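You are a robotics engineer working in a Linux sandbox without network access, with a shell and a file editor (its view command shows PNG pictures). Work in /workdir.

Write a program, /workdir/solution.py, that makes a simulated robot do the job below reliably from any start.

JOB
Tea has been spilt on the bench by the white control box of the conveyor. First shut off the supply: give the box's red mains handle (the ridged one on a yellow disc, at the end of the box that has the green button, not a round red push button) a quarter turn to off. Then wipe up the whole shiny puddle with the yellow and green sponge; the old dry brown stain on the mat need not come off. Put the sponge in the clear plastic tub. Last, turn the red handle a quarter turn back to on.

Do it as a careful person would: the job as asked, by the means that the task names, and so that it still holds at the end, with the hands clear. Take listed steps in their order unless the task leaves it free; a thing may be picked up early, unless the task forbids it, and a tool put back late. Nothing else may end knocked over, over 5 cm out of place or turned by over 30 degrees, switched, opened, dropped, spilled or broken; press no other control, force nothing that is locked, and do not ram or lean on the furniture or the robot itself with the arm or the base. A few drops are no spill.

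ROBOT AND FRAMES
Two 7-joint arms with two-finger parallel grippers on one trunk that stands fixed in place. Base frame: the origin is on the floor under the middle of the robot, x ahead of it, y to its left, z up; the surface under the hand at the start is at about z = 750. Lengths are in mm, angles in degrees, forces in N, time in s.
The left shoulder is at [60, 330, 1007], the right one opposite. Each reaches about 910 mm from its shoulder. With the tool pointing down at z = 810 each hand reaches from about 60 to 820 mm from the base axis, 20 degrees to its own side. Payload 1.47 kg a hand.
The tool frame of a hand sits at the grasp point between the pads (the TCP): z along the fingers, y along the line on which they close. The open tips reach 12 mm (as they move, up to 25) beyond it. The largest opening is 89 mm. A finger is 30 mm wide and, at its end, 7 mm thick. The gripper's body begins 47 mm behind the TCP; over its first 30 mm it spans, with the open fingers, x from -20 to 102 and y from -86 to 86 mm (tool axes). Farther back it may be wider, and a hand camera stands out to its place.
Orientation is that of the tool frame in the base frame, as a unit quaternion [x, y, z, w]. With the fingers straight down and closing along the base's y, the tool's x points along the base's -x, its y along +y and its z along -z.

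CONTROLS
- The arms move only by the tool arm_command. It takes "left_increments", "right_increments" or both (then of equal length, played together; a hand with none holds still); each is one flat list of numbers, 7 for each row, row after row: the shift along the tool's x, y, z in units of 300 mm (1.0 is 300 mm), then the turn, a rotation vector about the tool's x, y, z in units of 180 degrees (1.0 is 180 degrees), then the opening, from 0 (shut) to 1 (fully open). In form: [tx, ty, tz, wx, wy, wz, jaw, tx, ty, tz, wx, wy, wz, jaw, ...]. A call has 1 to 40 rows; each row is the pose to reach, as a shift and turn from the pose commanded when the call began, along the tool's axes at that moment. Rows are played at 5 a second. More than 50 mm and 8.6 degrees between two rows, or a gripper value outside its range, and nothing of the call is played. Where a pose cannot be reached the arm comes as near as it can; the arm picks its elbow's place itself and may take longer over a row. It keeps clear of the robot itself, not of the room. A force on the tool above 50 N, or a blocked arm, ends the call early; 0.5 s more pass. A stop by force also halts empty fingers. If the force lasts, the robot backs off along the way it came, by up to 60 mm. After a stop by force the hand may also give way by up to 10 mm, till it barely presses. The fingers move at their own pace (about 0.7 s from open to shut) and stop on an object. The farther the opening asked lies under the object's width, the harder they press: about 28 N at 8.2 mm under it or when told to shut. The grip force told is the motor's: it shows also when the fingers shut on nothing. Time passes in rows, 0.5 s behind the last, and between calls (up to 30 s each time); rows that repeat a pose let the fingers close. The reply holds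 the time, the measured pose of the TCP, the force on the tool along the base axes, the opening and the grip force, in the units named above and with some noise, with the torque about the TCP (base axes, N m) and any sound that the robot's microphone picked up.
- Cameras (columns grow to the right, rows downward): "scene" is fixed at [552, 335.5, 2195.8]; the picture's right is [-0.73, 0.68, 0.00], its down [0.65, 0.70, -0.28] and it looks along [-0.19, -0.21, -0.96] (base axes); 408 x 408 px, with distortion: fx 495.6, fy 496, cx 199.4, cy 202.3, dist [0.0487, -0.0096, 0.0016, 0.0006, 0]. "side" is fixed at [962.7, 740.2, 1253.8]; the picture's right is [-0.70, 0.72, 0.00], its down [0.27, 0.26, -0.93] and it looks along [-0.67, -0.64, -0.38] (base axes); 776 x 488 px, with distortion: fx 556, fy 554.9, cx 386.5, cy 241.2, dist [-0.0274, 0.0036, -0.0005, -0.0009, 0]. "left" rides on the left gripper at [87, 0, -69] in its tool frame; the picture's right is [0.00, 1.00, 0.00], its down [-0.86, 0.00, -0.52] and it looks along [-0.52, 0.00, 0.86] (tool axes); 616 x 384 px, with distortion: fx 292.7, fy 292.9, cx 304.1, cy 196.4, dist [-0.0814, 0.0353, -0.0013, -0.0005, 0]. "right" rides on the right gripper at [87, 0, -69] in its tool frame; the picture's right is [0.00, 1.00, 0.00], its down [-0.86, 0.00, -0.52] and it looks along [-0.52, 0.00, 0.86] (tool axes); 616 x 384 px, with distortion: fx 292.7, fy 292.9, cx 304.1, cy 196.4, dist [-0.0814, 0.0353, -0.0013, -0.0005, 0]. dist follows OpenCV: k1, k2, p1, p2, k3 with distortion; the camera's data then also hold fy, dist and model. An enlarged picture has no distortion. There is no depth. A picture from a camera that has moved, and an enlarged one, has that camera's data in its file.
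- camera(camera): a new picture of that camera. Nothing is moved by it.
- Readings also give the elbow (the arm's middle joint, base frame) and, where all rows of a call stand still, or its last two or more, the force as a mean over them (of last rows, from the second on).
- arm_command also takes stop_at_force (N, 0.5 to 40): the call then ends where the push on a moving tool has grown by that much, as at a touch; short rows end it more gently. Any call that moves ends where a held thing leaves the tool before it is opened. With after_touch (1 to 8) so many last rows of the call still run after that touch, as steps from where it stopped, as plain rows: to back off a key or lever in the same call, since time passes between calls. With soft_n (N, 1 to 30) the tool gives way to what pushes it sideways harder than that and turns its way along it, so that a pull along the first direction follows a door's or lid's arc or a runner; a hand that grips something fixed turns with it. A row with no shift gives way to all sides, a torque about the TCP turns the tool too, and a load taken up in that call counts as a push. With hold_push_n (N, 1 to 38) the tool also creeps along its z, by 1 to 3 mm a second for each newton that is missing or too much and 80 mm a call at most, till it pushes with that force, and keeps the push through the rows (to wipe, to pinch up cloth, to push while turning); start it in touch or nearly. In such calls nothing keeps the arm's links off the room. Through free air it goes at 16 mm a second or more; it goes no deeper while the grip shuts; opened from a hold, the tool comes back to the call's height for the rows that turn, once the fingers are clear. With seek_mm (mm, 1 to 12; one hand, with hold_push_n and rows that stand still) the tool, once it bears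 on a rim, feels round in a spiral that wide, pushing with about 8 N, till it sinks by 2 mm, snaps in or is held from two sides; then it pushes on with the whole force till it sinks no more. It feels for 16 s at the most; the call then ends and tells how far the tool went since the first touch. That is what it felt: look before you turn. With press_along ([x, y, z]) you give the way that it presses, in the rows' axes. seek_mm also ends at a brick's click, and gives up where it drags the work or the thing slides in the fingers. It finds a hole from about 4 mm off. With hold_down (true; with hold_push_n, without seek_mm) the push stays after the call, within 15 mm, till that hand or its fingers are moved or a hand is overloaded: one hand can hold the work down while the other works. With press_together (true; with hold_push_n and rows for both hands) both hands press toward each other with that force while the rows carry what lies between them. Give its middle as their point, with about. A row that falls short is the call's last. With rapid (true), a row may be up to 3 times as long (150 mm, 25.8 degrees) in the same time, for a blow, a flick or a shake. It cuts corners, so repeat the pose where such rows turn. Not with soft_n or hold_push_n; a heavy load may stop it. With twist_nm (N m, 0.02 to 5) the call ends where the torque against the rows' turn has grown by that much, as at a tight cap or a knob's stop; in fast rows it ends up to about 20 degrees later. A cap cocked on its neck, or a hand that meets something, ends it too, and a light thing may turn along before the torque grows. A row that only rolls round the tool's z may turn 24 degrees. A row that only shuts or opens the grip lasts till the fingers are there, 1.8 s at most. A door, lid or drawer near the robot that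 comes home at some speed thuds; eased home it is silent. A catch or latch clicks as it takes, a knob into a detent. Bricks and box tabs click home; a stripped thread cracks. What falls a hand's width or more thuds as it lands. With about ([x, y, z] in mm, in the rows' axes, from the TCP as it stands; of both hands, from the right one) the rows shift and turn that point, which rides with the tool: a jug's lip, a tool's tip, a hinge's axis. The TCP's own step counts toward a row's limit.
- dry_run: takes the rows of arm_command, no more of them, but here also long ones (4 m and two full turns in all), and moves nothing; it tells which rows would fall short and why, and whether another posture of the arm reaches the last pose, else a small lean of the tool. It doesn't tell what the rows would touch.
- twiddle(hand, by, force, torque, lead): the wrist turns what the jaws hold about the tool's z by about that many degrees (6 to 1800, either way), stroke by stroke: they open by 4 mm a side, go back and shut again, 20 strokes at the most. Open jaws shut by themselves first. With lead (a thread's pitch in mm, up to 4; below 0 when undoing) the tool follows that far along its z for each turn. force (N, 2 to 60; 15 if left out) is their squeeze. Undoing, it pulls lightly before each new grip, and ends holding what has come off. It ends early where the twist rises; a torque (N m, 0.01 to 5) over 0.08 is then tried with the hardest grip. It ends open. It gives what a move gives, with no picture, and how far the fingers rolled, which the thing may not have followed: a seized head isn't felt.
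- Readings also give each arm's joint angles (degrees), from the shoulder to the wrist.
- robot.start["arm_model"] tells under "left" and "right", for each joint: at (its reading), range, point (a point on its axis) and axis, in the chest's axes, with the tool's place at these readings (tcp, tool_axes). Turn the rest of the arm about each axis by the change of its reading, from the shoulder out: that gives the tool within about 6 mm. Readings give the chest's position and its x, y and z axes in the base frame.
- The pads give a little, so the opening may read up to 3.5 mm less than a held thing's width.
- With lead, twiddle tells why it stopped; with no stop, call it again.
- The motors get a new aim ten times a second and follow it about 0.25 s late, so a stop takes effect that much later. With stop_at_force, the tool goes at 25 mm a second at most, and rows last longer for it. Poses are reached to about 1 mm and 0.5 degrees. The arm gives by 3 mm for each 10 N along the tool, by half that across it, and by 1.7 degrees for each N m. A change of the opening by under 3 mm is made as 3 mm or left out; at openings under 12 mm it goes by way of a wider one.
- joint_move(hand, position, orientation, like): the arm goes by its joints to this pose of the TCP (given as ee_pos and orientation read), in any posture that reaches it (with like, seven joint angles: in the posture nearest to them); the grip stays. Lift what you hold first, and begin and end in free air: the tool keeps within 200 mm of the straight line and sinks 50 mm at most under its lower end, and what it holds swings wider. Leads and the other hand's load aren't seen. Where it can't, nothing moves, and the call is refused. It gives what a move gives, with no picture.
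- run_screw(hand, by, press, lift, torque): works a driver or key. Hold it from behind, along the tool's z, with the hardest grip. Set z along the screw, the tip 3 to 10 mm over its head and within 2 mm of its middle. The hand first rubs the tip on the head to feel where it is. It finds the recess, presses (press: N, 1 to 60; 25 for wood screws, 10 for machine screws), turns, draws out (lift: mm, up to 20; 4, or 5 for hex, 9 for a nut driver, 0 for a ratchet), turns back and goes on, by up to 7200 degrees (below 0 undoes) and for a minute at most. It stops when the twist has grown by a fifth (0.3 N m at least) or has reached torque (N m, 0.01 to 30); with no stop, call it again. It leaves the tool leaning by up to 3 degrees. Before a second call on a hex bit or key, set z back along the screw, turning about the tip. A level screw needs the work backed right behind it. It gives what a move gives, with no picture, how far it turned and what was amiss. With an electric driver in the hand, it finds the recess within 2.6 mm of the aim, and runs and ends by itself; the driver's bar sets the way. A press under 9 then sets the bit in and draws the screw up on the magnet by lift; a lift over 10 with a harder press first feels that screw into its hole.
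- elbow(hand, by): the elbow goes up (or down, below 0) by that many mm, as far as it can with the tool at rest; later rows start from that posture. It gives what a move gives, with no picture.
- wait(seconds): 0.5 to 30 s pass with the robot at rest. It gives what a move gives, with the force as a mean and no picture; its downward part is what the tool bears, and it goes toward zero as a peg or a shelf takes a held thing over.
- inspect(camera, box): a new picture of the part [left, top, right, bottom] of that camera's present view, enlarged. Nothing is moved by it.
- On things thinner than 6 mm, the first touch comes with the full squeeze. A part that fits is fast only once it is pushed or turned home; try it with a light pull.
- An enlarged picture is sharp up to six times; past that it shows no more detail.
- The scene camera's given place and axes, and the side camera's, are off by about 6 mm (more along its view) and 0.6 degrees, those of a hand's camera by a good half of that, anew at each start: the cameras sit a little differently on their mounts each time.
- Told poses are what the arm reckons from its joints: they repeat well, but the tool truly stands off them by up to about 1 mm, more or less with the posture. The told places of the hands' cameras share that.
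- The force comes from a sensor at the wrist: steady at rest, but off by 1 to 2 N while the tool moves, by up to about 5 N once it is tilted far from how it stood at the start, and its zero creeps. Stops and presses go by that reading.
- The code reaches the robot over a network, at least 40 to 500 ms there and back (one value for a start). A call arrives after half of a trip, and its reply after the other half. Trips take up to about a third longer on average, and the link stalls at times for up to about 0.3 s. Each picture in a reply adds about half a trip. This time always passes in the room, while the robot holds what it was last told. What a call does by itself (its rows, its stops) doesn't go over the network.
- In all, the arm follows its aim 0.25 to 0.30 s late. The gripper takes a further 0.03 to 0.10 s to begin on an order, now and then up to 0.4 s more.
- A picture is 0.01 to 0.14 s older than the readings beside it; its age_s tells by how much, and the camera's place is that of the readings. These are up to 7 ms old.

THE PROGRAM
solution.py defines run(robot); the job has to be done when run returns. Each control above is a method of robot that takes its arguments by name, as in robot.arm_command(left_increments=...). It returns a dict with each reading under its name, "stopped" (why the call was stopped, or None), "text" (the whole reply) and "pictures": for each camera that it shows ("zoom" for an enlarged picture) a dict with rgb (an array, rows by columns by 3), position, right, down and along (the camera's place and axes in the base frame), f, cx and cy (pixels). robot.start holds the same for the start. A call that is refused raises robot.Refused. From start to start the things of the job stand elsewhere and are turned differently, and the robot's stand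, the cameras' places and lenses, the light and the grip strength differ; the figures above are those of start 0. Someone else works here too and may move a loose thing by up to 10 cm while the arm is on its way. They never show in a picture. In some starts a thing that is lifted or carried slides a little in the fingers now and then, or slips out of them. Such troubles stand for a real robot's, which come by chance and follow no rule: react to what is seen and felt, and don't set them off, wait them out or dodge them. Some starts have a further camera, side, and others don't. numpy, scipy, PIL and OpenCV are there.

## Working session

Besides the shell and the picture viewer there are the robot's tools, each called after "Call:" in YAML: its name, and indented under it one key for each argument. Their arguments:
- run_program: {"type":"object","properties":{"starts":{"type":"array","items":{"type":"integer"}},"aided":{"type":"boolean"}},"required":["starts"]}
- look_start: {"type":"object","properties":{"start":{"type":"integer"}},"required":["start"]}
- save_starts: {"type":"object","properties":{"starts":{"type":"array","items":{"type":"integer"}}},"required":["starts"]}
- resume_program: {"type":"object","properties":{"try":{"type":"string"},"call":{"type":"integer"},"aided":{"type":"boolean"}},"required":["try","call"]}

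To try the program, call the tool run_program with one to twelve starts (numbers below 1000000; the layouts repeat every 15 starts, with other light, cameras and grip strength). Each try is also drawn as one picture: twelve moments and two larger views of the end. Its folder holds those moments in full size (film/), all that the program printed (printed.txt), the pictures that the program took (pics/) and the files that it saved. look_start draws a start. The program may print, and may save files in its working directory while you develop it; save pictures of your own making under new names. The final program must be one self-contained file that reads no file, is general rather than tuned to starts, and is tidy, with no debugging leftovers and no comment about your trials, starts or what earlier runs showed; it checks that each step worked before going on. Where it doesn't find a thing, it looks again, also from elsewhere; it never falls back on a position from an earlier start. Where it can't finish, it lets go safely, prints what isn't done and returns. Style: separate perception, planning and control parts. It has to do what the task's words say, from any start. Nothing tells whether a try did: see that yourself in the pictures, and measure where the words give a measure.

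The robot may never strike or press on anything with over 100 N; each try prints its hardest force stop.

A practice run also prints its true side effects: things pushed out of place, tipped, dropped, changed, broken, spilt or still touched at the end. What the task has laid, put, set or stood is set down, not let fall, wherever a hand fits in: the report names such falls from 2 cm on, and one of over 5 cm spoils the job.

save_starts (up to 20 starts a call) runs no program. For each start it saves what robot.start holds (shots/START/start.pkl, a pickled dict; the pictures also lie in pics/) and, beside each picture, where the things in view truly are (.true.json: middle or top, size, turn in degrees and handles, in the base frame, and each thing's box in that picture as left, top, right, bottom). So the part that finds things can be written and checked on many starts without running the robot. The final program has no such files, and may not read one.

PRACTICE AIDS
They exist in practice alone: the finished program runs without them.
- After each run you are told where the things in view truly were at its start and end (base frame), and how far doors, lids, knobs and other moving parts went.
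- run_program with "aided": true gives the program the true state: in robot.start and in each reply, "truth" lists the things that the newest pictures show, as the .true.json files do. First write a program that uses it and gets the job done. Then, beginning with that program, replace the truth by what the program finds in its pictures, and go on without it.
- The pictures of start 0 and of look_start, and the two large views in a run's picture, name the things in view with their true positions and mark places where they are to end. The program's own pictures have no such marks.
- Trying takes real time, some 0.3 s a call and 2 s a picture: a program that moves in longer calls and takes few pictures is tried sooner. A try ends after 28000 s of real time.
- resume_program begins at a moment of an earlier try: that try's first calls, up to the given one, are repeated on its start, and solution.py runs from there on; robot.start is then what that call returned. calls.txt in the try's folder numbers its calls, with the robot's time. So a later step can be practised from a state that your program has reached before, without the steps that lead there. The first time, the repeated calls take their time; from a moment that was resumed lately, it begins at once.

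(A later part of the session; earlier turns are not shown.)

View /workdir/view/g.png

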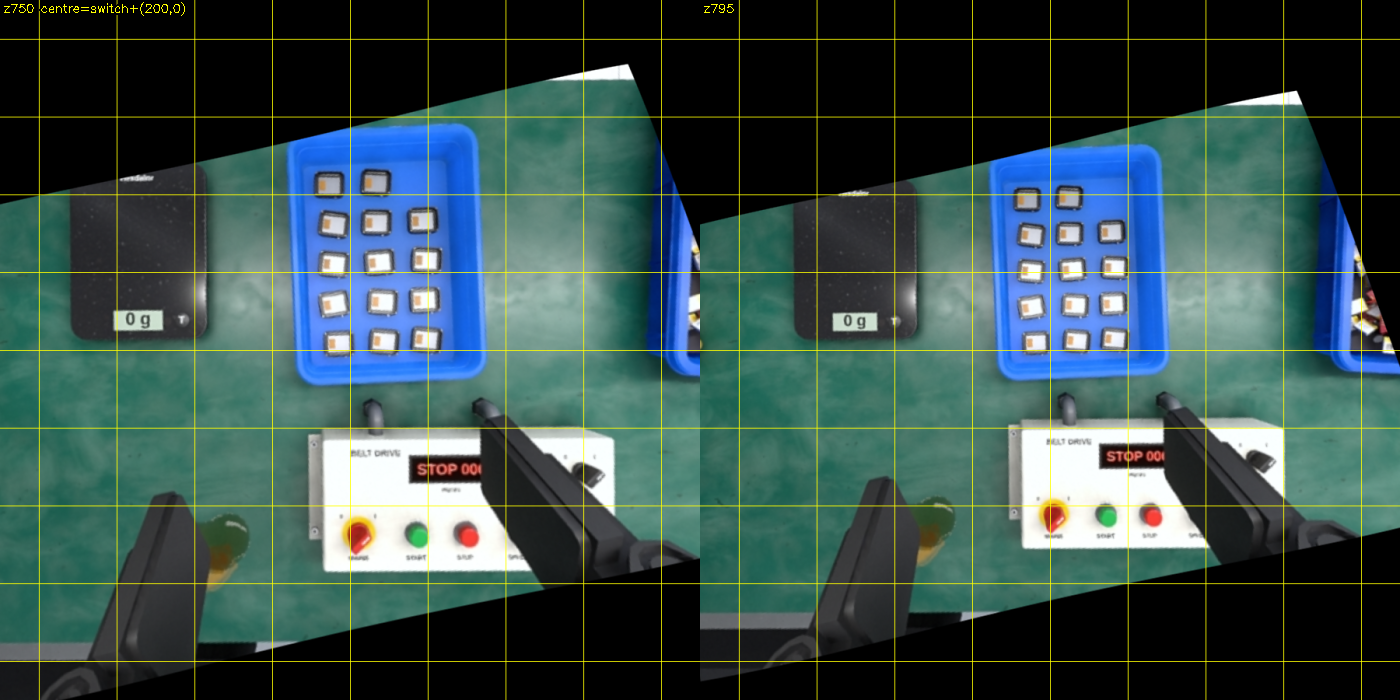

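```bash
cd /workdir; ls; ls dev; wc -l dev/p*.py; cat dev/build.sh; cat dev/p1_core.py dev/p2a_view.py
```

```text
dev
pics
runs
shots
solution.py
start0
view
base.py
build.sh
cam.py
chk.py
grid.py
lay.py
lg.sh
mont.py
p1_core.py
p2a_view.py
p2b_find.py
p3_plan.py
p4_control.py
p5_job.py
shim_log.py
shim_oracle.py
shots.py
stats.py
stats2.py
summ.py
t_find.py
v_tub.py
  178 dev/p1_core.py
  135 dev/p2a_view.py
  179 dev/p2b_find.py
  259 dev/p3_plan.py
  188 dev/p4_control.py
  357 dev/p5_job.py
 1296 total
#!/bin/bash
# build.sh [shim ...]
cd /workdir/dev; F="p1_core.py p2a_view.py p2b_find.py p3_plan.py p4_control.py p5_job.py"
for s in "$@"; do F="$F shim_$s.py"; done
cat $F > ../solution.py; cd ..; python -c "import solution"; wc -l solution.py
"""Turn the mains off, wipe up the tea, put the sponge in the tub, turn the mains on.

Parts: shared geometry, perception (pictures to things), planning (things to poses),
control (poses to robot calls) and the job that ties them together.
Lengths are in mm, angles in degrees, forces in N, all in the robot's base frame.
"""
from contextlib import suppress
from copy import copy
from dataclasses import dataclass, replace
from functools import cached_property, lru_cache
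from itertools import chain, product

import cv2
import numpy as np
from scipy import ndimage, optimize
from scipy.spatial.transform import Rotation

# ======================================================================================
# Sizes and shared geometry
# ======================================================================================

BENCH_Z = 750.0
UP = np.array([0.0, 0.0, 1.0])

SPONGE_SIZE = (90.0, 60.0, 32.0)
TUB_SIZE = (200.0, 122.0, 56.0)
TUB_FOOT = (174.0, 96.0)
TUB_FLOOR = 4.0

PANEL_Z = BENCH_Z + 55.0        # top of the control box
BUTTON_Z = PANEL_Z + 12.0
HUB_Z = PANEL_Z + 5.0           # the handle's ridge stands on a round hub
RIDGE_Z = PANEL_Z + 22.5
DISC_RADIUS = 20.0
BUTTON_SPACING = 65.0           # from the handle to the green button
ON, OFF = -45.0, 45.0           # the pointer's angle from the panel's upright direction

FULL_OPENING = 88.8
FINGER_HALF_WIDTH = 15.0
CAMERA_AT = np.array([87.0, 0.0, -69.0])
CAMERA_AXES = np.array([[0.0, 1.0, 0.0], [-0.856, 0.0, -0.517], [-0.517, 0.0, 0.856]])


class Failed(Exception):
    """A step that could not be done."""


class Slipped(Failed):
    """The sponge is no longer in the fingers."""


def unit(heading):
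    return np.array([np.cos(np.radians(heading)), np.sin(np.radians(heading))])


def bearing(vector):
    return float(np.degrees(np.arctan2(vector[1], vector[0])))


def wrap(angle, period=360.0):
    return (angle + period / 2) % period - period / 2


def at_height(xy, z):
    xy = np.asarray(xy, float)
    return np.concatenate([xy, np.full(xy.shape[:-1] + (1,), float(z))], axis=-1)


def box_points(low, high, spacing=15.0):
    """A grid of points that fills an axis-aligned box."""
    axes = [np.linspace(a, b, int(np.ceil(abs(b - a) / spacing)) + 1) for a, b in zip(low, high)]
    return np.stack(np.meshgrid(*axes), axis=-1).reshape(-1, len(axes))


@dataclass(frozen=True)
class Pose:
    """A tool pose: the camera's side faces `heading`, and the fingers lean that way by `tilt`."""
    pos: np.ndarray
    heading: float
    tilt: float

    @property
    def rot(self):
        ahead, left = at_height(unit(self.heading), 0), at_height(unit(self.heading + 90), 0)
        cos, sin = unit(self.tilt)
        return np.column_stack([cos * ahead + sin * UP, -left, sin * ahead - cos * UP])

    def carry(self, points):
        """Points of the tool frame, in the base frame."""
        return self.pos + points @ self.rot.T

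    def moved(self, shift):
        return replace(self, pos=self.pos + shift)

    def no_lower_than(self, z):
        return self.moved(UP * max(0.0, z - self.pos[2]))

    def towards(self, other, share):
        return Pose(self.pos + share * (other.pos - self.pos),
                    self.heading + share * (other.heading - self.heading),
                    self.tilt + share * (other.tilt - self.tilt))


@dataclass(frozen=True)
class Block:
    """An upright box that stands on the bench, with its length along `heading`."""
    centre: np.ndarray
    heading: float
    size: tuple

    @property
    def top(self):
        return BENCH_Z + self.size[2]

    @property
    def axes(self):
        return np.array([unit(self.heading), unit(self.heading + 90)])

    def footprint(self, margin=0.0, spacing=10.0):
        half = np.array(self.size[:2]) / 2 + margin
        return self.centre + box_points(-half, half, spacing) @ self.axes

    def corners(self, margin=0.0):
        outline = self.footprint(margin, spacing=1000.0)
        return np.vstack([at_height(outline, BENCH_Z), at_height(outline, self.top + margin)])

    def outside(self, points):
        """How far points lie outside the footprint; below zero inside it."""
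        local = (points[..., :2] - self.centre) @ self.axes.T
        return (np.abs(local) - np.array(self.size[:2]) / 2).max(axis=-1)

    def gap(self, points):
        return np.maximum(self.outside(points), points[..., 2] - self.top)

    def agrees_with(self, other, distance, angle):
        return (np.linalg.norm(self.centre - other.centre) < distance
                and abs(wrap(self.heading - other.heading, 180)) < angle)


@dataclass(frozen=True)
class Switch:
    """The mains handle: its axis, and the direction in which the panel's lettering stands."""
    centre: np.ndarray
    upright: float

    def blocks(self):
        """The control box and its row of controls."""
        axes = np.array([unit(self.upright), unit(self.upright + 90)])
        return [Block(self.centre + np.array([35, -120]) @ axes, self.upright, (165, 355, 55)),
                Block(self.centre + np.array([35, -130]) @ axes, self.upright, (120, 300, 95))]


def tip_reach(opening):
    """How far the fingertips stand beyond the TCP."""
    return float(np.interp(opening, [0, 30, 50, 60, 70, FULL_OPENING],
                           [25.0, 25.3, 23.1, 21.4, 18.9, 12.5]))


@lru_cache(maxsize=None)
def finger_points(opening):
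    """The two fingers with their links, as points of the tool frame."""
    tip, inner = tip_reach(opening), opening / 2
    pad = box_points((-15, inner, tip - 36), (15, inner + 10, tip), 10)
    knuckle = box_points((-15, inner, tip - 50), (15, inner + 24, tip - 40), 12)
    link = box_points((-15, inner, tip - 72), (15, inner + 42, tip - 52), 14)
    finger = np.vstack([pad, knuckle, link])
    return finger, finger * [1, -1, 1]


@lru_cache(maxsize=None)
def hand_points(opening):
    """Fingers, camera, gripper body and wrist, as points of the tool frame."""
    return np.vstack([*finger_points(opening),
                      box_points((60, -20, -85), (104, 20, -47), 20),
                      box_points((-20, -50, -77), (20, 50, -47), 20),
                      box_points((-42, -55, -250), (42, 55, -80), 28)])


# ======================================================================================
# Perception
# ======================================================================================

class View:
    """A picture with its camera, and the part of it that the robot's own hand leaves free."""

    def __init__(self, picture):
        self.rgb = np.asarray(picture["rgb"])
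        self.origin = np.array(picture["position"], float)
        self.axes = np.array([picture["right"], picture["down"], picture["along"]], float)
        self.focal = np.array([picture["f"], picture.get("fy", picture["f"])], float)
        self.middle = np.array([picture["cx"], picture["cy"]], float)
        self.distortion = np.array(picture.get("dist", np.zeros(5)), float)
        self.free = np.ones(self.rgb.shape[:2], np.uint8)

    def project(self, points):
        """The pixels of base-frame points."""
        local = (points - self.origin) @ self.axes.T
        x, y = np.moveaxis(np.clip(local[..., :2] / np.maximum(local[..., 2:], 1.0), -2, 2), -1, 0)
        k1, k2, p1, p2, k3 = self.distortion
        r2 = x * x + y * y
        limited = np.minimum(r2, 2.0)
        radial = 1 + limited * (k1 + limited * (k2 + limited * k3))
        bent = [x * radial + 2 * p1 * x * y + p2 * (r2 + 2 * x * x),
                y * radial + 2 * p2 * x * y + p1 * (r2 + 2 * y * y)]
        return np.stack(bent, axis=-1) * self.focal + self.middle

    def hide(self, pose, opening, grip=None):
        """Mark what the fingers, and the sponge between them, cover."""
        parts = list(finger_points(round(opening))) + ([grip.sponge_points()] if grip else [])
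        for part in parts:
            for slop in product((-4, 4), (-4, 4), (2,)):
                pixels = self.project(pose.carry(part + slop)).astype(np.int32)
                cv2.fillConvexPoly(self.free, cv2.convexHull(pixels), 0)

    def from_pose(self, pose, opening, grip):
        """The same camera as it would stand with the tool at another pose."""
        other = copy(self)
        other.origin, other.axes = pose.carry(CAMERA_AT), CAMERA_AXES @ pose.rot.T
        other.free = np.ones_like(self.free)
        other.hide(pose, opening, grip)
        return other

    def _pick(self, image, points):
        columns, rows = np.moveaxis(np.round(self.project(points)).astype(int), -1, 0)
        height, width = image.shape
        inside = (rows >= 2) & (rows < height - 2) & (columns >= 2) & (columns < width - 2)
        return inside & (image[rows.clip(0, height - 1), columns.clip(0, width - 1)] > 0)

    def shows(self, points):
        """For each point, whether it lies in the free part of the picture."""
        return self._pick(self.free, points)

    def shows_mat(self, points):
        return self._pick(self.mat, points)

    def box_round(self, point, zoom):
        size = np.array(self.free.shape[::-1])
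        corner = np.clip(self.project(point) - size / zoom / 2, 0, size - size / zoom)
        return [int(n) for n in (*corner, *(corner + size / zoom))]

    @cached_property
    def tints(self):
        """Each pixel's redness, yellowness and lightness, as log ratios.

        Yellowness and lightness are counted from the green mat's, which takes out the
        camera's cast and exposure; the mat's sheen leaves the yellowness as it is.
        """
        logs = np.log(cv2.GaussianBlur(self.rgb.astype(np.float32), (0, 0), 0.8) + 4)
        red, light = logs[..., 0] - logs[..., 1], logs[..., 1]
        yellow = 0.14 * red + light - logs[..., 2]
        mat = (red < -0.25) & (np.abs(yellow - 0.05) < 0.16) & (self.free > 0)
        if mat.mean() < 0.02:
            mat = self.free > 0
        return np.dstack([red, yellow - np.median(yellow[mat]), light - np.median(light[mat])])

    @cached_property
    def mat(self):
        red, yellow, light = np.moveaxis(cv2.GaussianBlur(self.tints, (0, 0), 1.5), -1, 0)
        return (red < -0.12) & (np.abs(yellow) < 0.06) & (light > -0.6) & (self.free > 0)


class TopView:
    """A view redrawn from straight above on a square grid, true to scale at one height."""

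    def __init__(self, view, z, step, centre=None, half=None):
        if centre is None:
            distance = (z - view.origin[2]) / min(view.axes[2, 2], -0.3)
            centre, half = (view.origin + distance * view.axes[2])[:2], max(1.2 * distance, 200)
        ticks = np.arange(-half, half, step)
        self.view, self.z, self.step = view, z, step
        self.xy = centre + np.stack(np.meshgrid(ticks, ticks, indexing="ij"), axis=-1)
        points = at_height(self.xy, z)
        self.seen = view.shows(points)
        tints = cv2.remap(view.tints, view.project(points).astype(np.float32), None,
                          cv2.INTER_LINEAR)
        self.red, self.yellow, self.light = np.moveaxis(tints * self.seen[..., None], -1, 0)

    def grown(self, mask, by):
        """A mask made wider by so many mm, or narrower below zero."""
        size = 2 * round(abs(by) / self.step) + 1
        disc = cv2.getStructuringElement(cv2.MORPH_ELLIPSE, (size, size))
        return (cv2.dilate if by > 0 else cv2.erode)(mask.astype(np.uint8), disc) > 0

    def patches(self, mask, smallest, largest=np.inf):
        """The connected parts of a mask whose area lies in this range, the largest first."""
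        labels, _ = ndimage.label(mask)
        areas = np.bincount(labels.ravel()) * self.step ** 2
        return [labels == n for n in np.argsort(-areas) if n and smallest <= areas[n] <= largest]

    def lifted(self, xy, z):
        """Where what is drawn at `xy` really is, if it lies at height `z`."""
        origin = self.view.origin
        return origin[:2] + (xy - origin[:2]) * (origin[2] - z) / (origin[2] - self.z)

    def hull(self, xy):
        """The mask of the convex hull of some points."""
        cells = np.round((xy - self.xy[0, 0]) / self.step).astype(np.int32)[:, ::-1]
        blank = np.zeros(self.seen.shape, np.uint8)
        return cv2.fillConvexPoly(blank, cv2.convexHull(cells), 1) > 0

    def bench(self):
        """The mask of the mat, with what stands on it."""
        mat = self.grown(self.view.shows_mat(at_height(self.xy, self.z)), -4)
        patches = self.patches(mat, 400)
        return self.hull(self.xy[np.any(patches, axis=0)]) if patches else mat

    def covered_by(self, block, margin):
        """The mask of what a block hides."""
        corners, origin = block.corners(margin), self.view.origin
        stretch = (origin[2] - self.z) / np.maximum(origin[2] - corners[:, 2:], 20.0)
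        return self.hull(origin[:2] + (corners[:, :2] - origin[:2]) * stretch)
```

```bash
cd /workdir; cat dev/p2b_find.py
```

```text
def ramp(values, start, end):
    return np.clip((values - start) / (end - start), 0, 1)


def match_rectangle(top, evidence, known, size):
    """The block whose top is best filled with the evidence and has least of it around.

    With it come the shares of its outline that is known, of its inside that is filled,
    and of its surround that is filled too.
    """
    signed = ((2 * evidence - 1) * known).astype(np.float32)

    def edge(block, xy, width):
        depth = -block.outside(xy) / width
        return depth * np.exp(-depth ** 2 / 2)

    span = int((np.hypot(*size[:2]) / 2 + 12) / top.step)
    offsets = np.stack(np.mgrid[-span:span + 1, -span:span + 1], axis=-1) * top.step
    best, block = -np.inf, None
    for heading in range(0, 180, 6):
        shape = Block(np.zeros(2), heading, size)
        rim, inside = edge(shape, offsets, 5.0), shape.outside(offsets) < 0
        kernel = rim / np.abs(rim).sum() + inside / inside.sum()
        scores = cv2.filter2D(signed, -1, kernel, borderType=cv2.BORDER_CONSTANT)
        cell = np.unravel_index(scores.argmax(), scores.shape)
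        if scores[cell] > best:
            best, block = scores[cell], replace(shape, centre=top.xy[cell])

    near = np.abs(block.outside(top.xy)) < 20
    xy, values = top.xy[near], signed[near]
    guess = np.append(block.centre, block.heading)
    fit = optimize.minimize(lambda p: -values @ edge(Block(p[:2], p[2], size), xy, 2.5), guess,
                            method="Nelder-Mead",
                            options={"initial_simplex": guess + 3 * np.eye(4, 3), "xatol": 0.1})
    block = Block(fit.x[:2], fit.x[2], size)
    outside = block.outside(top.xy)
    outline = known[np.abs(outside) < 3].sum() * top.step ** 2 / (12 * (size[0] + size[1]))
    inside, around = known & (outside < -3), known & (outside > 3) & (outside < 12)
    return (block, outline, evidence[inside].sum() / max(inside.sum(), 1),
            evidence[around].sum() / max(around.sum(), 1))


# ---- the mains handle ------------------------------------------------------------------

def yellow_discs(top):
    """The centres of the handle-sized yellow discs that have something red on them."""
    coloured = ndimage.binary_fill_holes((top.yellow > 0.35) | (top.red > 0.45))
    for patch in top.patches(coloured, 800, 2200):
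        red = top.red[patch] > 0.45
        if not 0.2 < red.mean() < 0.85 or top.yellow[patch][~red].mean() < 0.4:
            continue
        rim = top.xy[patch & ~ndimage.binary_erosion(patch)]
        fit = optimize.least_squares(lambda p: np.linalg.norm(rim - p[:2], axis=1) - p[2],
                                     [*rim.mean(axis=0), DISC_RADIUS], loss="cauchy")
        if abs(fit.x[2] - DISC_RADIUS) < 4:
            yield fit.x[:2]


def find_switch(view):
    """The red handle on a yellow disc that has the green button beside it."""
    top = TopView(view, PANEL_Z, 1.0)
    green = (top.red < -0.3) & (top.yellow > 0.15) & (top.light > 0.1)
    buttons = [top.lifted(top.xy[patch].mean(axis=0), BUTTON_Z)
               for patch in top.patches(green, 200, 900)]
    for centre, button in product(yellow_discs(top), buttons):
        if abs(np.linalg.norm(button - centre) - BUTTON_SPACING) < 9:
            return Switch(centre, bearing(button - centre) + 90)
    return None


def disc_centre(view, switch):
    return next(yellow_discs(TopView(view, PANEL_Z, 0.25, switch.centre, 45)), None)


def read_pointer(view, switch):
    """The direction of the white stripe on the handle's ridge."""
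    centre = disc_centre(view, switch)
    if centre is None:
        return None
    top = TopView(view, RIDGE_Z, 0.2, centre, 30)
    handle = top.patches(top.red > 0.45, 200)
    if not handle:
        return None
    blue = np.where(top.hull(top.xy[handle[0]]), top.light + 0.14 * top.red - top.yellow, -9)
    dark, bright = np.percentile(blue[blue > -9], [50, 99])
    stripes = top.patches(blue > 0.3 * dark + 0.7 * bright, 8, 60)
    if not stripes:
        return None
    stripe = top.xy[stripes[0]]
    rough = bearing(stripe.mean(axis=0) - centre)
    turn = wrap(bearing(np.linalg.eigh(np.cov(stripe.T))[1][:, 1]) - rough, 180)
    return rough + turn if abs(turn) < 20 else None


# ---- the sponge and the tub ------------------------------------------------------------

def scourer_green(top):
    return ramp(top.yellow, 0.1, 0.2) * ramp(0.3 * top.light - top.red, 0.18, 0.34)


def foam_yellow(top):
    return ramp(top.yellow, 0.2, 0.35) * ramp(top.red, -0.3, -0.15) * ramp(top.red, 0.45, 0.3)


def find_sponge(view, report=None):
    """The sponge, lying with its green or its yellow side up."""
    for colour in (scourer_green, foam_yellow):
        top = TopView(view, BENCH_Z + SPONGE_SIZE[2], 1.5)
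        sponge, outline, inside, around = match_rectangle(top, colour(top), top.seen, SPONGE_SIZE)
        if report is not None: report.append((sponge, outline, inside, around))
        if outline > 0.4 and inside > 0.85 and around < 0.35:
            return sponge
    return None


def find_tub(view, report=None):
    """The tub, whose clear plastic makes the mat look grey and a little blue."""
    top = TopView(view, BENCH_Z + TUB_SIZE[2], 2.0)
    deep_blue = top.grown(top.yellow < -0.35, 6)
    evidence = (ramp(-top.yellow, 0.02, 0.1) * ramp(top.red, -0.45, -0.3)
                * ramp(top.light, -0.5, -0.25) * ramp(top.light, 0.9, 0.7) * ~deep_blue)
    known = top.seen & top.bench() & ~top.grown(top.yellow > 0.15, 2)
    tub, outline, inside, around = match_rectangle(top, evidence, known, TUB_SIZE)
    if report is not None: report.append((tub, outline, inside, around))
    return tub if outline > 0.25 and inside - around > 0.4 else None


# ---- the spill -------------------------------------------------------------------------

@dataclass(frozen=True)
class Spill:
    """Points that fill the puddle's outline, with whatever stain it touches."""
    points: np.ndarray

    @property
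    def centre(self):
        return self.points.mean(axis=0)


def wet_mask(top):
    """Tea is yellower and darker than the mat around it; a stain is only yellower."""
    mat = top.view.shows_mat(at_height(top.xy, top.z)).astype(np.float32)
    spread = 25 / top.step
    around = (cv2.GaussianBlur(top.light * mat, (0, 0), spread)
              / np.maximum(cv2.GaussianBlur(mat, (0, 0), spread), 1e-3))
    return top.grown(top.grown((top.yellow > 0.2) & (top.light < around - 0.22), -1.5), 1.5)


def find_spill(view, switch):
    """The largest wet patch on the mat near the control box."""
    top = TopView(view, BENCH_Z, 1.5)
    tinted = (top.yellow > 0.13) & top.bench() & (switch.blocks()[0].outside(top.xy) < 350)
    for block in (*switch.blocks(), find_sponge(view)):
        if block:
            tinted &= ~top.covered_by(block, 4)
    wet, green = wet_mask(top) & tinted, scourer_green(top) * (top.light > -0.2)
    joined = top.grown(top.grown(top.grown(tinted, -1.5), 10), -7)
    patches = [patch for patch in top.patches(joined, 600) if green[patch].mean() < 0.35]
    patch = max(patches, key=lambda patch: wet[patch].sum(), default=None)
    if patch is None or wet[patch].sum() * top.step ** 2 < 300:
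        return None
    outline = top.grown(top.hull(top.xy[patch]), 3)
    return Spill(top.xy[::2, ::2][outline[::2, ::2]])


def wet_area(view, spill):
    """How many square millimetres of tea lie in and around the spill's outline."""
    top = TopView(view, BENCH_Z, 0.75, spill.mean(axis=0), 150)
    return (wet_mask(top) & top.grown(top.hull(spill), 12)).sum() * top.step ** 2


def is_bare(views, points, sponge):
    """Whether every point has been seen to be free mat, or lies under the sponge."""
    bare = sponge.outside(points) < 15
    for view in views:
        bare |= view.shows_mat(at_height(points, BENCH_Z))
    return bare.all()
```

```bash
cd /workdir; cat dev/p3_plan.py
```

```text
# ======================================================================================
# Planning
# ======================================================================================

SPONGE_GRIP = 44.0              # opening asked round the sponge
SPONGE_RELEASE = 68.0
WORKING_TILTS = (15, 10, 20, 5, 25, 0, 30)      # leans fit for wiping and the tub, best first
FETCHING_TILTS = (20, 30, 40, 50, 55, 60)
WIPE_MARGIN = 12.0              # the sponge's edge passes the spill's by this much
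LOW_CARRY = 28.0                # lift of a carried sponge over the bench
RIM_CARRY = TUB_SIZE[2] + 22.0  # and over the tub's rim


class Reach:
    """What one arm can reach, from its model."""

    def __init__(self, model, chest):
        points = np.array(model["point"], float)
        shoulder, elbow, wrist = points[1], points[3], points[5]
        self.shoulder = np.array(chest, float) + shoulder
        self.side = np.sign(self.shoulder[1])
        self.length = np.linalg.norm(elbow - shoulder) + np.linalg.norm(wrist - elbow)
        hand = np.array(model["tcp"]) - wrist
        self.hand_along = hand @ np.array(model["tool_axes"])[2]
        self.hand_across = np.sqrt(hand @ hand - self.hand_along ** 2)

    def slack(self, pose):
        """By how much the arm is short of being stretched at this pose."""
        line = pose.pos - self.shoulder
        along = line @ pose.rot[:, 2]
        across = np.sqrt(max(line @ line - along ** 2, 0.0))
        return self.length - np.hypot(along - self.hand_along, across - self.hand_across)

    def outward(self, xy):
        return bearing(xy[:2] - self.shoulder[:2])

    def headings_along(self, xy, axis):
        """The headings along a line that suit the wrist, the more outward one first."""
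        outward = self.outward(xy)
        turns = sorted((wrap(axis - outward), wrap(axis + 180 - outward)), key=abs)
        return [outward + turn for turn in turns if abs(turn) <= 115]


@dataclass(frozen=True)
class Grip:
    """How the hand holds the sponge: its lean, and how far behind the sponge's middle."""
    tilt: float
    setback: float = 0.0
    size: tuple = SPONGE_SIZE

    def pose(self, centre, heading, lift=0.0):
        """The tool's pose with the sponge at `centre`, `lift` over the bench."""
        cos, sin = unit(self.tilt)
        tip = tip_reach(SPONGE_GRIP)
        heel = self.size[2] - 21.0 - 3.0 * sin
        height = heel + tip * cos + FINGER_HALF_WIDTH * sin
        behind = self.setback + (tip - 10.0) * sin
        return Pose(at_height(centre - behind * unit(heading), BENCH_Z + height + lift),
                    heading, self.tilt)

    def sponge_points(self):
        """The held sponge, as points of the tool frame."""
        pose = self.pose(np.zeros(2), 0.0)
        length, width, height = self.size
        points = box_points((-length / 2, -width / 2, BENCH_Z),
                            (length / 2, width / 2, BENCH_Z + height), 11)
        return (points - pose.pos) @ pose.rot

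    def points(self):
        return np.vstack([hand_points(SPONGE_GRIP), self.sponge_points()])


@dataclass(frozen=True)
class Pick:
    """A way to take the sponge."""
    grip: Grip
    pose: Pose
    opening: float

    @property
    def hover(self):
        return self.pose.moved(60 * UP - 35 * self.pose.rot[:, 2])


def clearance(points, obstacles):
    return min((block.gap(points).min() for block in obstacles), default=np.inf)


def path_clearance(start, end, points, obstacles):
    steps = int(np.linalg.norm(end.pos - start.pos) / 15 + abs(end.heading - start.heading) / 10)
    return min(clearance(start.towards(end, share).carry(points), obstacles)
               for share in np.linspace(0, 1, steps + 2))


def plan_view(reach, target, distance, heading=None):
    """A pose from which the hand's camera looks at a point, from as nearly above as it can."""
    heading = reach.outward(target) if heading is None else heading
    for slant in range(0, 60, 5):
        cos, sin = unit(slant)
        camera = target + distance * at_height(-sin * unit(heading), cos)
        pose = Pose(camera, heading, 25.0 + slant * 0.8)
        pose = pose.moved(-pose.rot @ CAMERA_AT).no_lower_than(BENCH_Z + 150)
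        if reach.slack(pose) > 15:
            return pose
    return None


def plan_turn(reach, switch, pointer, goal):
    """The tool's poses at the start and the end of the handle's turn."""
    turn = wrap(goal - pointer)
    heading = reach.headings_along(switch.centre, pointer + turn / 2)[0] - turn / 2
    start = Pose(at_height(switch.centre, HUB_Z + 4.0 + tip_reach(10)), heading, 0.0)
    return start, replace(start, heading=heading + turn)


def plan_pick(reach, sponge, grip, obstacles, skew=0.0, slack=10.0):
    """Take the sponge across its width with this grip, if the hand gets there."""
    for axis in reach.headings_along(sponge.centre, sponge.heading):
        heading = axis - skew * np.sign(axis - reach.outward(sponge.centre))
        shift = grip.setback * (unit(heading) - unit(axis))
        pose = grip.pose(sponge.centre + shift, heading)
        if reach.slack(pose) < slack:
            continue
        for opening in (FULL_OPENING,) if skew else (FULL_OPENING, sponge.size[1] + 14):
            if clearance(pose.carry(hand_points(opening)), obstacles) > 5:
                return Pick(grip, pose, opening)
    return None


def plan_place(reach, grip, tub):
    """The pose that stands the sponge in the middle of the tub, along its length."""
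    for shift in (0.0, 25.0):
        for heading in reach.headings_along(tub.centre, tub.heading):
            pose = grip.pose(tub.centre - shift * unit(heading), heading, TUB_FLOOR)
            if min(reach.slack(pose), reach.slack(pose.moved(RIM_CARRY * UP))) > 8:
                return pose
    return None


def plan_wipe(reach, grip, spill, obstacles):
    """Sideways strokes over the spill, as pairs of end poses, and the share that they cover."""
    body = grip.points()
    body = body[grip.pose(np.zeros(2), 0.0).carry(body)[:, 2] < BENCH_Z + 110]
    half = np.array(grip.size[:2]) / 2 - WIPE_MARGIN
    best, best_share = [], 0.0
    for turn in (0, 15, -15, 30, -30, 50, -50, 70, -70, 90, -90):
        heading = reach.outward(spill.mean(axis=0)) + turn
        axes = np.array([unit(heading), unit(heading + 90)])
        local = spill @ axes.T
        low, high = local.min(axis=0), local.max(axis=0)
        spread = max((high[0] - low[0]) / 2 - half[0], 8.0)
        lanes = (low[0] + high[0]) / 2 + np.linspace(-spread, spread, int(spread / 25) + 2)
        stations = np.arange(low[1] - 15, high[1] + 20, 5.0)
        strokes, covered = [], np.zeros(len(spill), bool)
        for lane in lanes:
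            poses = [grip.pose(np.array([lane, station]) @ axes, heading) for station in stations]
            free = [reach.slack(pose) > 8 and clearance(pose.carry(body), obstacles) > 8
                    for pose in poses]
            runs, count = ndimage.label(free)
            if not count:
                continue
            first, last = np.flatnonzero(runs == np.bincount(runs[runs > 0]).argmax())[[0, -1]]
            strokes.append((poses[first], poses[last]))
            covered |= ((np.abs(local[:, 0] - lane) <= half[0] + 0.5)
                        & (local[:, 1] >= stations[first] - half[1])
                        & (local[:, 1] <= stations[last] + half[1]))
        if covered.mean() > best_share:
            best, best_share = strokes, covered.mean()
        if covered.all():
            break
    return best, best_share


def working_grips(reach, sponge, spill, tub, obstacles):
    """The grips with which the rest of the job can be done, best first."""
    grips = [Grip(tilt, size=sponge.size) for tilt in WORKING_TILTS]
    grips = [grip for grip in grips if plan_place(reach, grip, tub)]
    if spill is None:
        return grips
    shares = [plan_wipe(reach, grip, spill, obstacles)[1] for grip in grips]
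    return [grip for grip, share in zip(grips, shares) if share > 0 and share == max(shares)]


def plan_working_pick(reach, sponge, grips, obstacles, slack=10.0):
    picks = (plan_pick(reach, sponge, grip, obstacles, slack=slack) for grip in grips)
    return next((pick for pick in picks if pick), None)


def plan_fetching_pick(reaches, sponge, obstacles):
    """Any hand's grip on a sponge that lies far off or awkwardly: (hand, pick)."""
    for slack, skew, setback in product((12, 3), (0, 10, 20), (0, 12, 24)):
        for (hand, reach), tilt in product(reaches.items(), FETCHING_TILTS):
            grip = Grip(tilt, setback, sponge.size)
            pick = plan_pick(reach, sponge, grip, obstacles, skew, slack)
            if pick:
                return hand, pick
    return None, None


def plan_handy_spot(reach, grip, sponge, is_free, is_handy, obstacles):
    """The nearest bare spot to lay the sponge where it can be taken properly."""
    shifts = sorted(box_points((-300, -300), (300, 300), 20), key=np.linalg.norm)
    body = np.vstack([hand_points(FULL_OPENING), grip.sponge_points()])
    for turns, shift in product(((0,), (20, -20), (40, -40)), shifts):
        centre = sponge.centre + shift
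        for turn in turns:
            spot = Block(centre, reach.outward(centre) + turn, sponge.size)
            pose = grip.pose(centre, spot.heading)
            if (reach.slack(pose) > 15 and is_free(spot.footprint(margin=20))
                    and clearance(pose.carry(body), obstacles) > 15 and is_handy(spot)):
                return spot
    return None


HOOK_OPENING = 25.0


def plan_hook(reaches, sponge, obstacles):
    """Fingertips behind the sponge's far side, to draw it nearer: (hand, start, end)."""
    for (hand, reach), tilt in product(reaches.items(), (45, 50, 55, 60)):
        heading = reach.headings_along(sponge.centre, sponge.heading + 90)[0]
        heel = at_height(sponge.centre + (sponge.size[1] / 2 + 7) * unit(heading), sponge.top - 13)
        start = Pose(heel, heading, tilt)
        start = start.moved(-start.rot @ [-FINGER_HALF_WIDTH, 0, tip_reach(HOOK_OPENING)])
        if reach.slack(start) < 3:
            continue
        load = (at_height(sponge.footprint(), BENCH_Z + 10) - start.pos) @ start.rot
        body = np.vstack([hand_points(HOOK_OPENING), load])
        for length in (80, 60, 40):
            end = start.moved(at_height(-length * unit(heading), 0))
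            if path_clearance(start, end, body, obstacles) > 5:
                return hand, start, end
    return None, None, None


def plan_carry(start, end, grip, obstacles):
    """Waypoints that take the held sponge from one pose to another, no higher than needed."""
    body, floor = grip.points(), grip.pose(np.zeros(2), 0.0).pos[2]
    for lift in (LOW_CARRY, RIM_CARRY, RIM_CARRY + 45):
        first, last = start.no_lower_than(floor + lift), end.no_lower_than(floor + lift)
        if path_clearance(first, last, body, obstacles) > 15:
            break
    return [first, last, end]


def plan_loaded_view(reach, grip, targets, sees, obstacles):
    """A low pose beside the targets from which the camera sees them past the held sponge."""
    middle = targets[:, :2].mean(axis=0)
    body = grip.points()
    for lift, distance in product((55, RIM_CARRY, 110, 150), (100, 120, 140)):
        for side, turn in product((90, 60, 30, 0, -60), (0, 25, -25, 50, -50)):
            centre = middle + distance * unit(side)
            pose = grip.pose(centre, reach.outward(centre) + turn, lift)
            if (reach.slack(pose) > 10 and sees(pose, targets)
                    and clearance(pose.carry(body), obstacles) > 15):
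                return pose
    return None
```

```bash
cd /workdir; cat dev/p4_control.py
```

```text
# ======================================================================================
# Control
# ======================================================================================

TRAVEL_Z = BENCH_Z + 150.0      # an empty hand clears the box and the tub at this height
ROWS_PER_CALL = 20
ROW_TURN = 7.5


class Arm:
    """One arm with its gripper and camera."""

    def __init__(self, robot, hand):
        self.robot, self.hand, self.reading = robot, hand, robot.start
        model = robot.start["arm_model"][hand]
        self.reach = Reach(model, robot.start["chest position"])
        self.opening = float(self._read("gripper_width"))
        self.grip = None
        self.parking = Pose(self.reach.shoulder + [300, 70 * self.reach.side, 60], 0.0, 0.0)
        self._usual_posture = [*model["at"][:4], 0.0, 90.0, 0.0]
        # Headings are counted through the middle of the last joint's range, never across its ends.
        self._heading = (self.reach.outward(self._read("ee_pos"))
                         + model["at"][6] * model["axis"][6][2])

    def _read(self, name):
        return np.array(self.reading[f"{self.hand}_{name}"], float)

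    @property
    def _rot(self):
        return Rotation.from_quat(self._read("orientation")).as_matrix()

    @property
    def pose(self):
        rot = self._rot
        heading = self._heading + wrap(bearing(rot[:, 1]) + 90 - self._heading)
        tilt = bearing([-rot[2, 2], rot[:2, 2] @ unit(heading)])
        return Pose(self._read("ee_pos"), heading, tilt)

    @property
    def force(self):
        return self._read("contact_force")

    @property
    def width(self):
        return float(self._read("gripper_width"))

    @property
    def is_gripping(self):
        return self._read("gripper_force") > 1.5

    @property
    def _is_flipped(self):
        return self._read("joint angles")[5] < -5

    def _rows(self, poses):
        pos, rot = self._read("ee_pos"), self._rot
        jaw = min(self.opening / FULL_OPENING, 1.0)
        return [float(number) for pose in poses for number in
                (*((pose.pos - pos) @ rot / 300),
                 *(Rotation.from_matrix(rot.T @ pose.rot).as_rotvec() / np.pi), jaw)]

    def _play(self, poses, **options):
        """Play poses as rows, and tell whether a stop ended them early."""
        for first in range(0, len(poses), ROWS_PER_CALL):
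            rows = self._rows(poses[first:first + ROWS_PER_CALL])
            self.reading = self.robot.arm_command(**{f"{self.hand}_increments": rows}, **options)
            self._heading = self.pose.heading
            if self.grip and not self.is_gripping:
                self.grip = None
                raise Slipped("the sponge slipped out of the fingers")
            if self.reading["stopped"]:
                return True
        return False

    def _path(self, waypoints, step, turn=ROW_TURN):
        poses, last = [], self.pose
        for pose in waypoints:
            angle = np.hypot(pose.heading - last.heading, pose.tilt - last.tilt)
            count = int(max(np.linalg.norm(pose.pos - last.pos) / step, angle / turn)) + 1
            poses += [last.towards(pose, (row + 1) / count) for row in range(count)]
            last = pose
        return poses

    def is_at(self, pose, distance=3.0, angle=2.0):
        turn = np.degrees(Rotation.from_matrix(self._rot.T @ pose.rot).magnitude())
        return np.linalg.norm(self.pose.pos - pose.pos) < distance and turn < angle

    def move(self, *waypoints):
        """Go through free air, and make sure of arriving."""
        step = 25.0 if self.grip else 40.0
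        for _ in range(3):
            if self._play(self._path(waypoints, step)):
                raise Failed(f"the {self.hand} arm was stopped on its way")
            if self.is_at(waypoints[-1]):
                return
            waypoints = waypoints[-1:]
        raise Failed(f"the {self.hand} hand does not reach its goal")

    def travel(self, pose):
        """Take the empty hand to a pose, over everything on the bench."""
        if self._is_flipped:
            self._unflip()
        start = self.pose
        if np.linalg.norm((pose.pos - start.pos)[:2]) < 15 and abs(pose.heading - start.heading) < 15:
            self.move(pose)
        else:
            self.move(self.raised(start), self.raised(pose), pose)

    def _unflip(self):
        """Bring a wrist that has bent over backwards to its usual posture, high over the bench."""
        start = self.raised(self.pose)
        upright = self.raised(replace(start, tilt=20.0))
        self._play(self._path([start, upright, self.raised(upright.moved(100 * UP))], step=40.0))
        for ahead in (240, 120, 0):
            if not self._is_flipped or self.pose.pos[2] < TRAVEL_Z + 60:
                return
            goal = self.parking.moved(np.array([ahead, 0, 0]))
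            with suppress(self.robot.Refused):
                self.reading = self.robot.joint_move(
                    hand=self.hand, position=goal.pos.tolist(), like=self._usual_posture,
                    orientation=Rotation.from_matrix(goal.rot).as_quat().tolist())
                self._heading = goal.heading

    def park(self):
        if not self.is_at(self.parking, 20, 10):
            self.travel(self.parking)

    def raised(self, pose):
        """A pose at travelling height, drawn in where the arm would be stretched."""
        raised = pose.no_lower_than(TRAVEL_Z)
        inward = at_height(-unit(self.reach.outward(pose.pos)), 0)
        return raised.moved(inward * max(0.0, 10.0 - self.reach.slack(raised)))

    def feel(self, pose, force):
        """Go slowly towards a pose until something pushes back; tell whether something did."""
        self.rest()
        before = self.force
        for _ in range(4):
            if not self._play(self._path([pose], step=5.0), stop_at_force=force):
                return False
            self.rest()
            if np.linalg.norm(self.force - before) > 0.3 * force:
                break
        return True

    def rest(self):
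        self._play([self.pose] * 2)

    def set_opening(self, opening):
        if abs(opening - self.opening) > 1:
            self.opening = opening
            self.rest()

    def let_go(self, opening):
        self.grip = None
        self.set_opening(opening)

    def ease(self, unloaded):
        """Give way to the sideways push of a fixed thing in the fingers."""
        for _ in range(3):
            push = at_height((self.force - unloaded)[:2], 0)
            if np.linalg.norm(push) < 3:
                return
            self._play([self.pose.moved(np.clip(0.15 * push, -2, 2))] * 2)

    def twist(self, pose):
        """Turn a held handle about the tool's axis, short of forcing it."""
        goal = replace(self.pose, heading=pose.heading)
        self._play(self._path([goal], step=5.0, turn=5.0), twist_nm=1.2)

    def rub(self, waypoints, push):
        """Slide along the bench through waypoints while pressing down on it."""
        for pose in waypoints:
            level = replace(pose, pos=at_height(pose.pos[:2], self.pose.pos[2]))
            if self._play(self._path([level], step=10.0), hold_push_n=float(push),
                          press_along=[float(n) for n in -UP @ self._rot]):
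                raise Failed("the sponge was stopped while wiping")

    def look(self, zoom=1.0, at=None):
        """A picture of the hand's camera, whole or enlarged round a point."""
        view = View(self.robot.camera(camera=self.hand)["pictures"][self.hand])
        if at is not None:
            reply = self.robot.inspect(camera=self.hand, box=view.box_round(at, zoom))
            view = View(reply["pictures"]["zoom"])
        view.hide(self.pose, self.width, self.grip)
        return view
```

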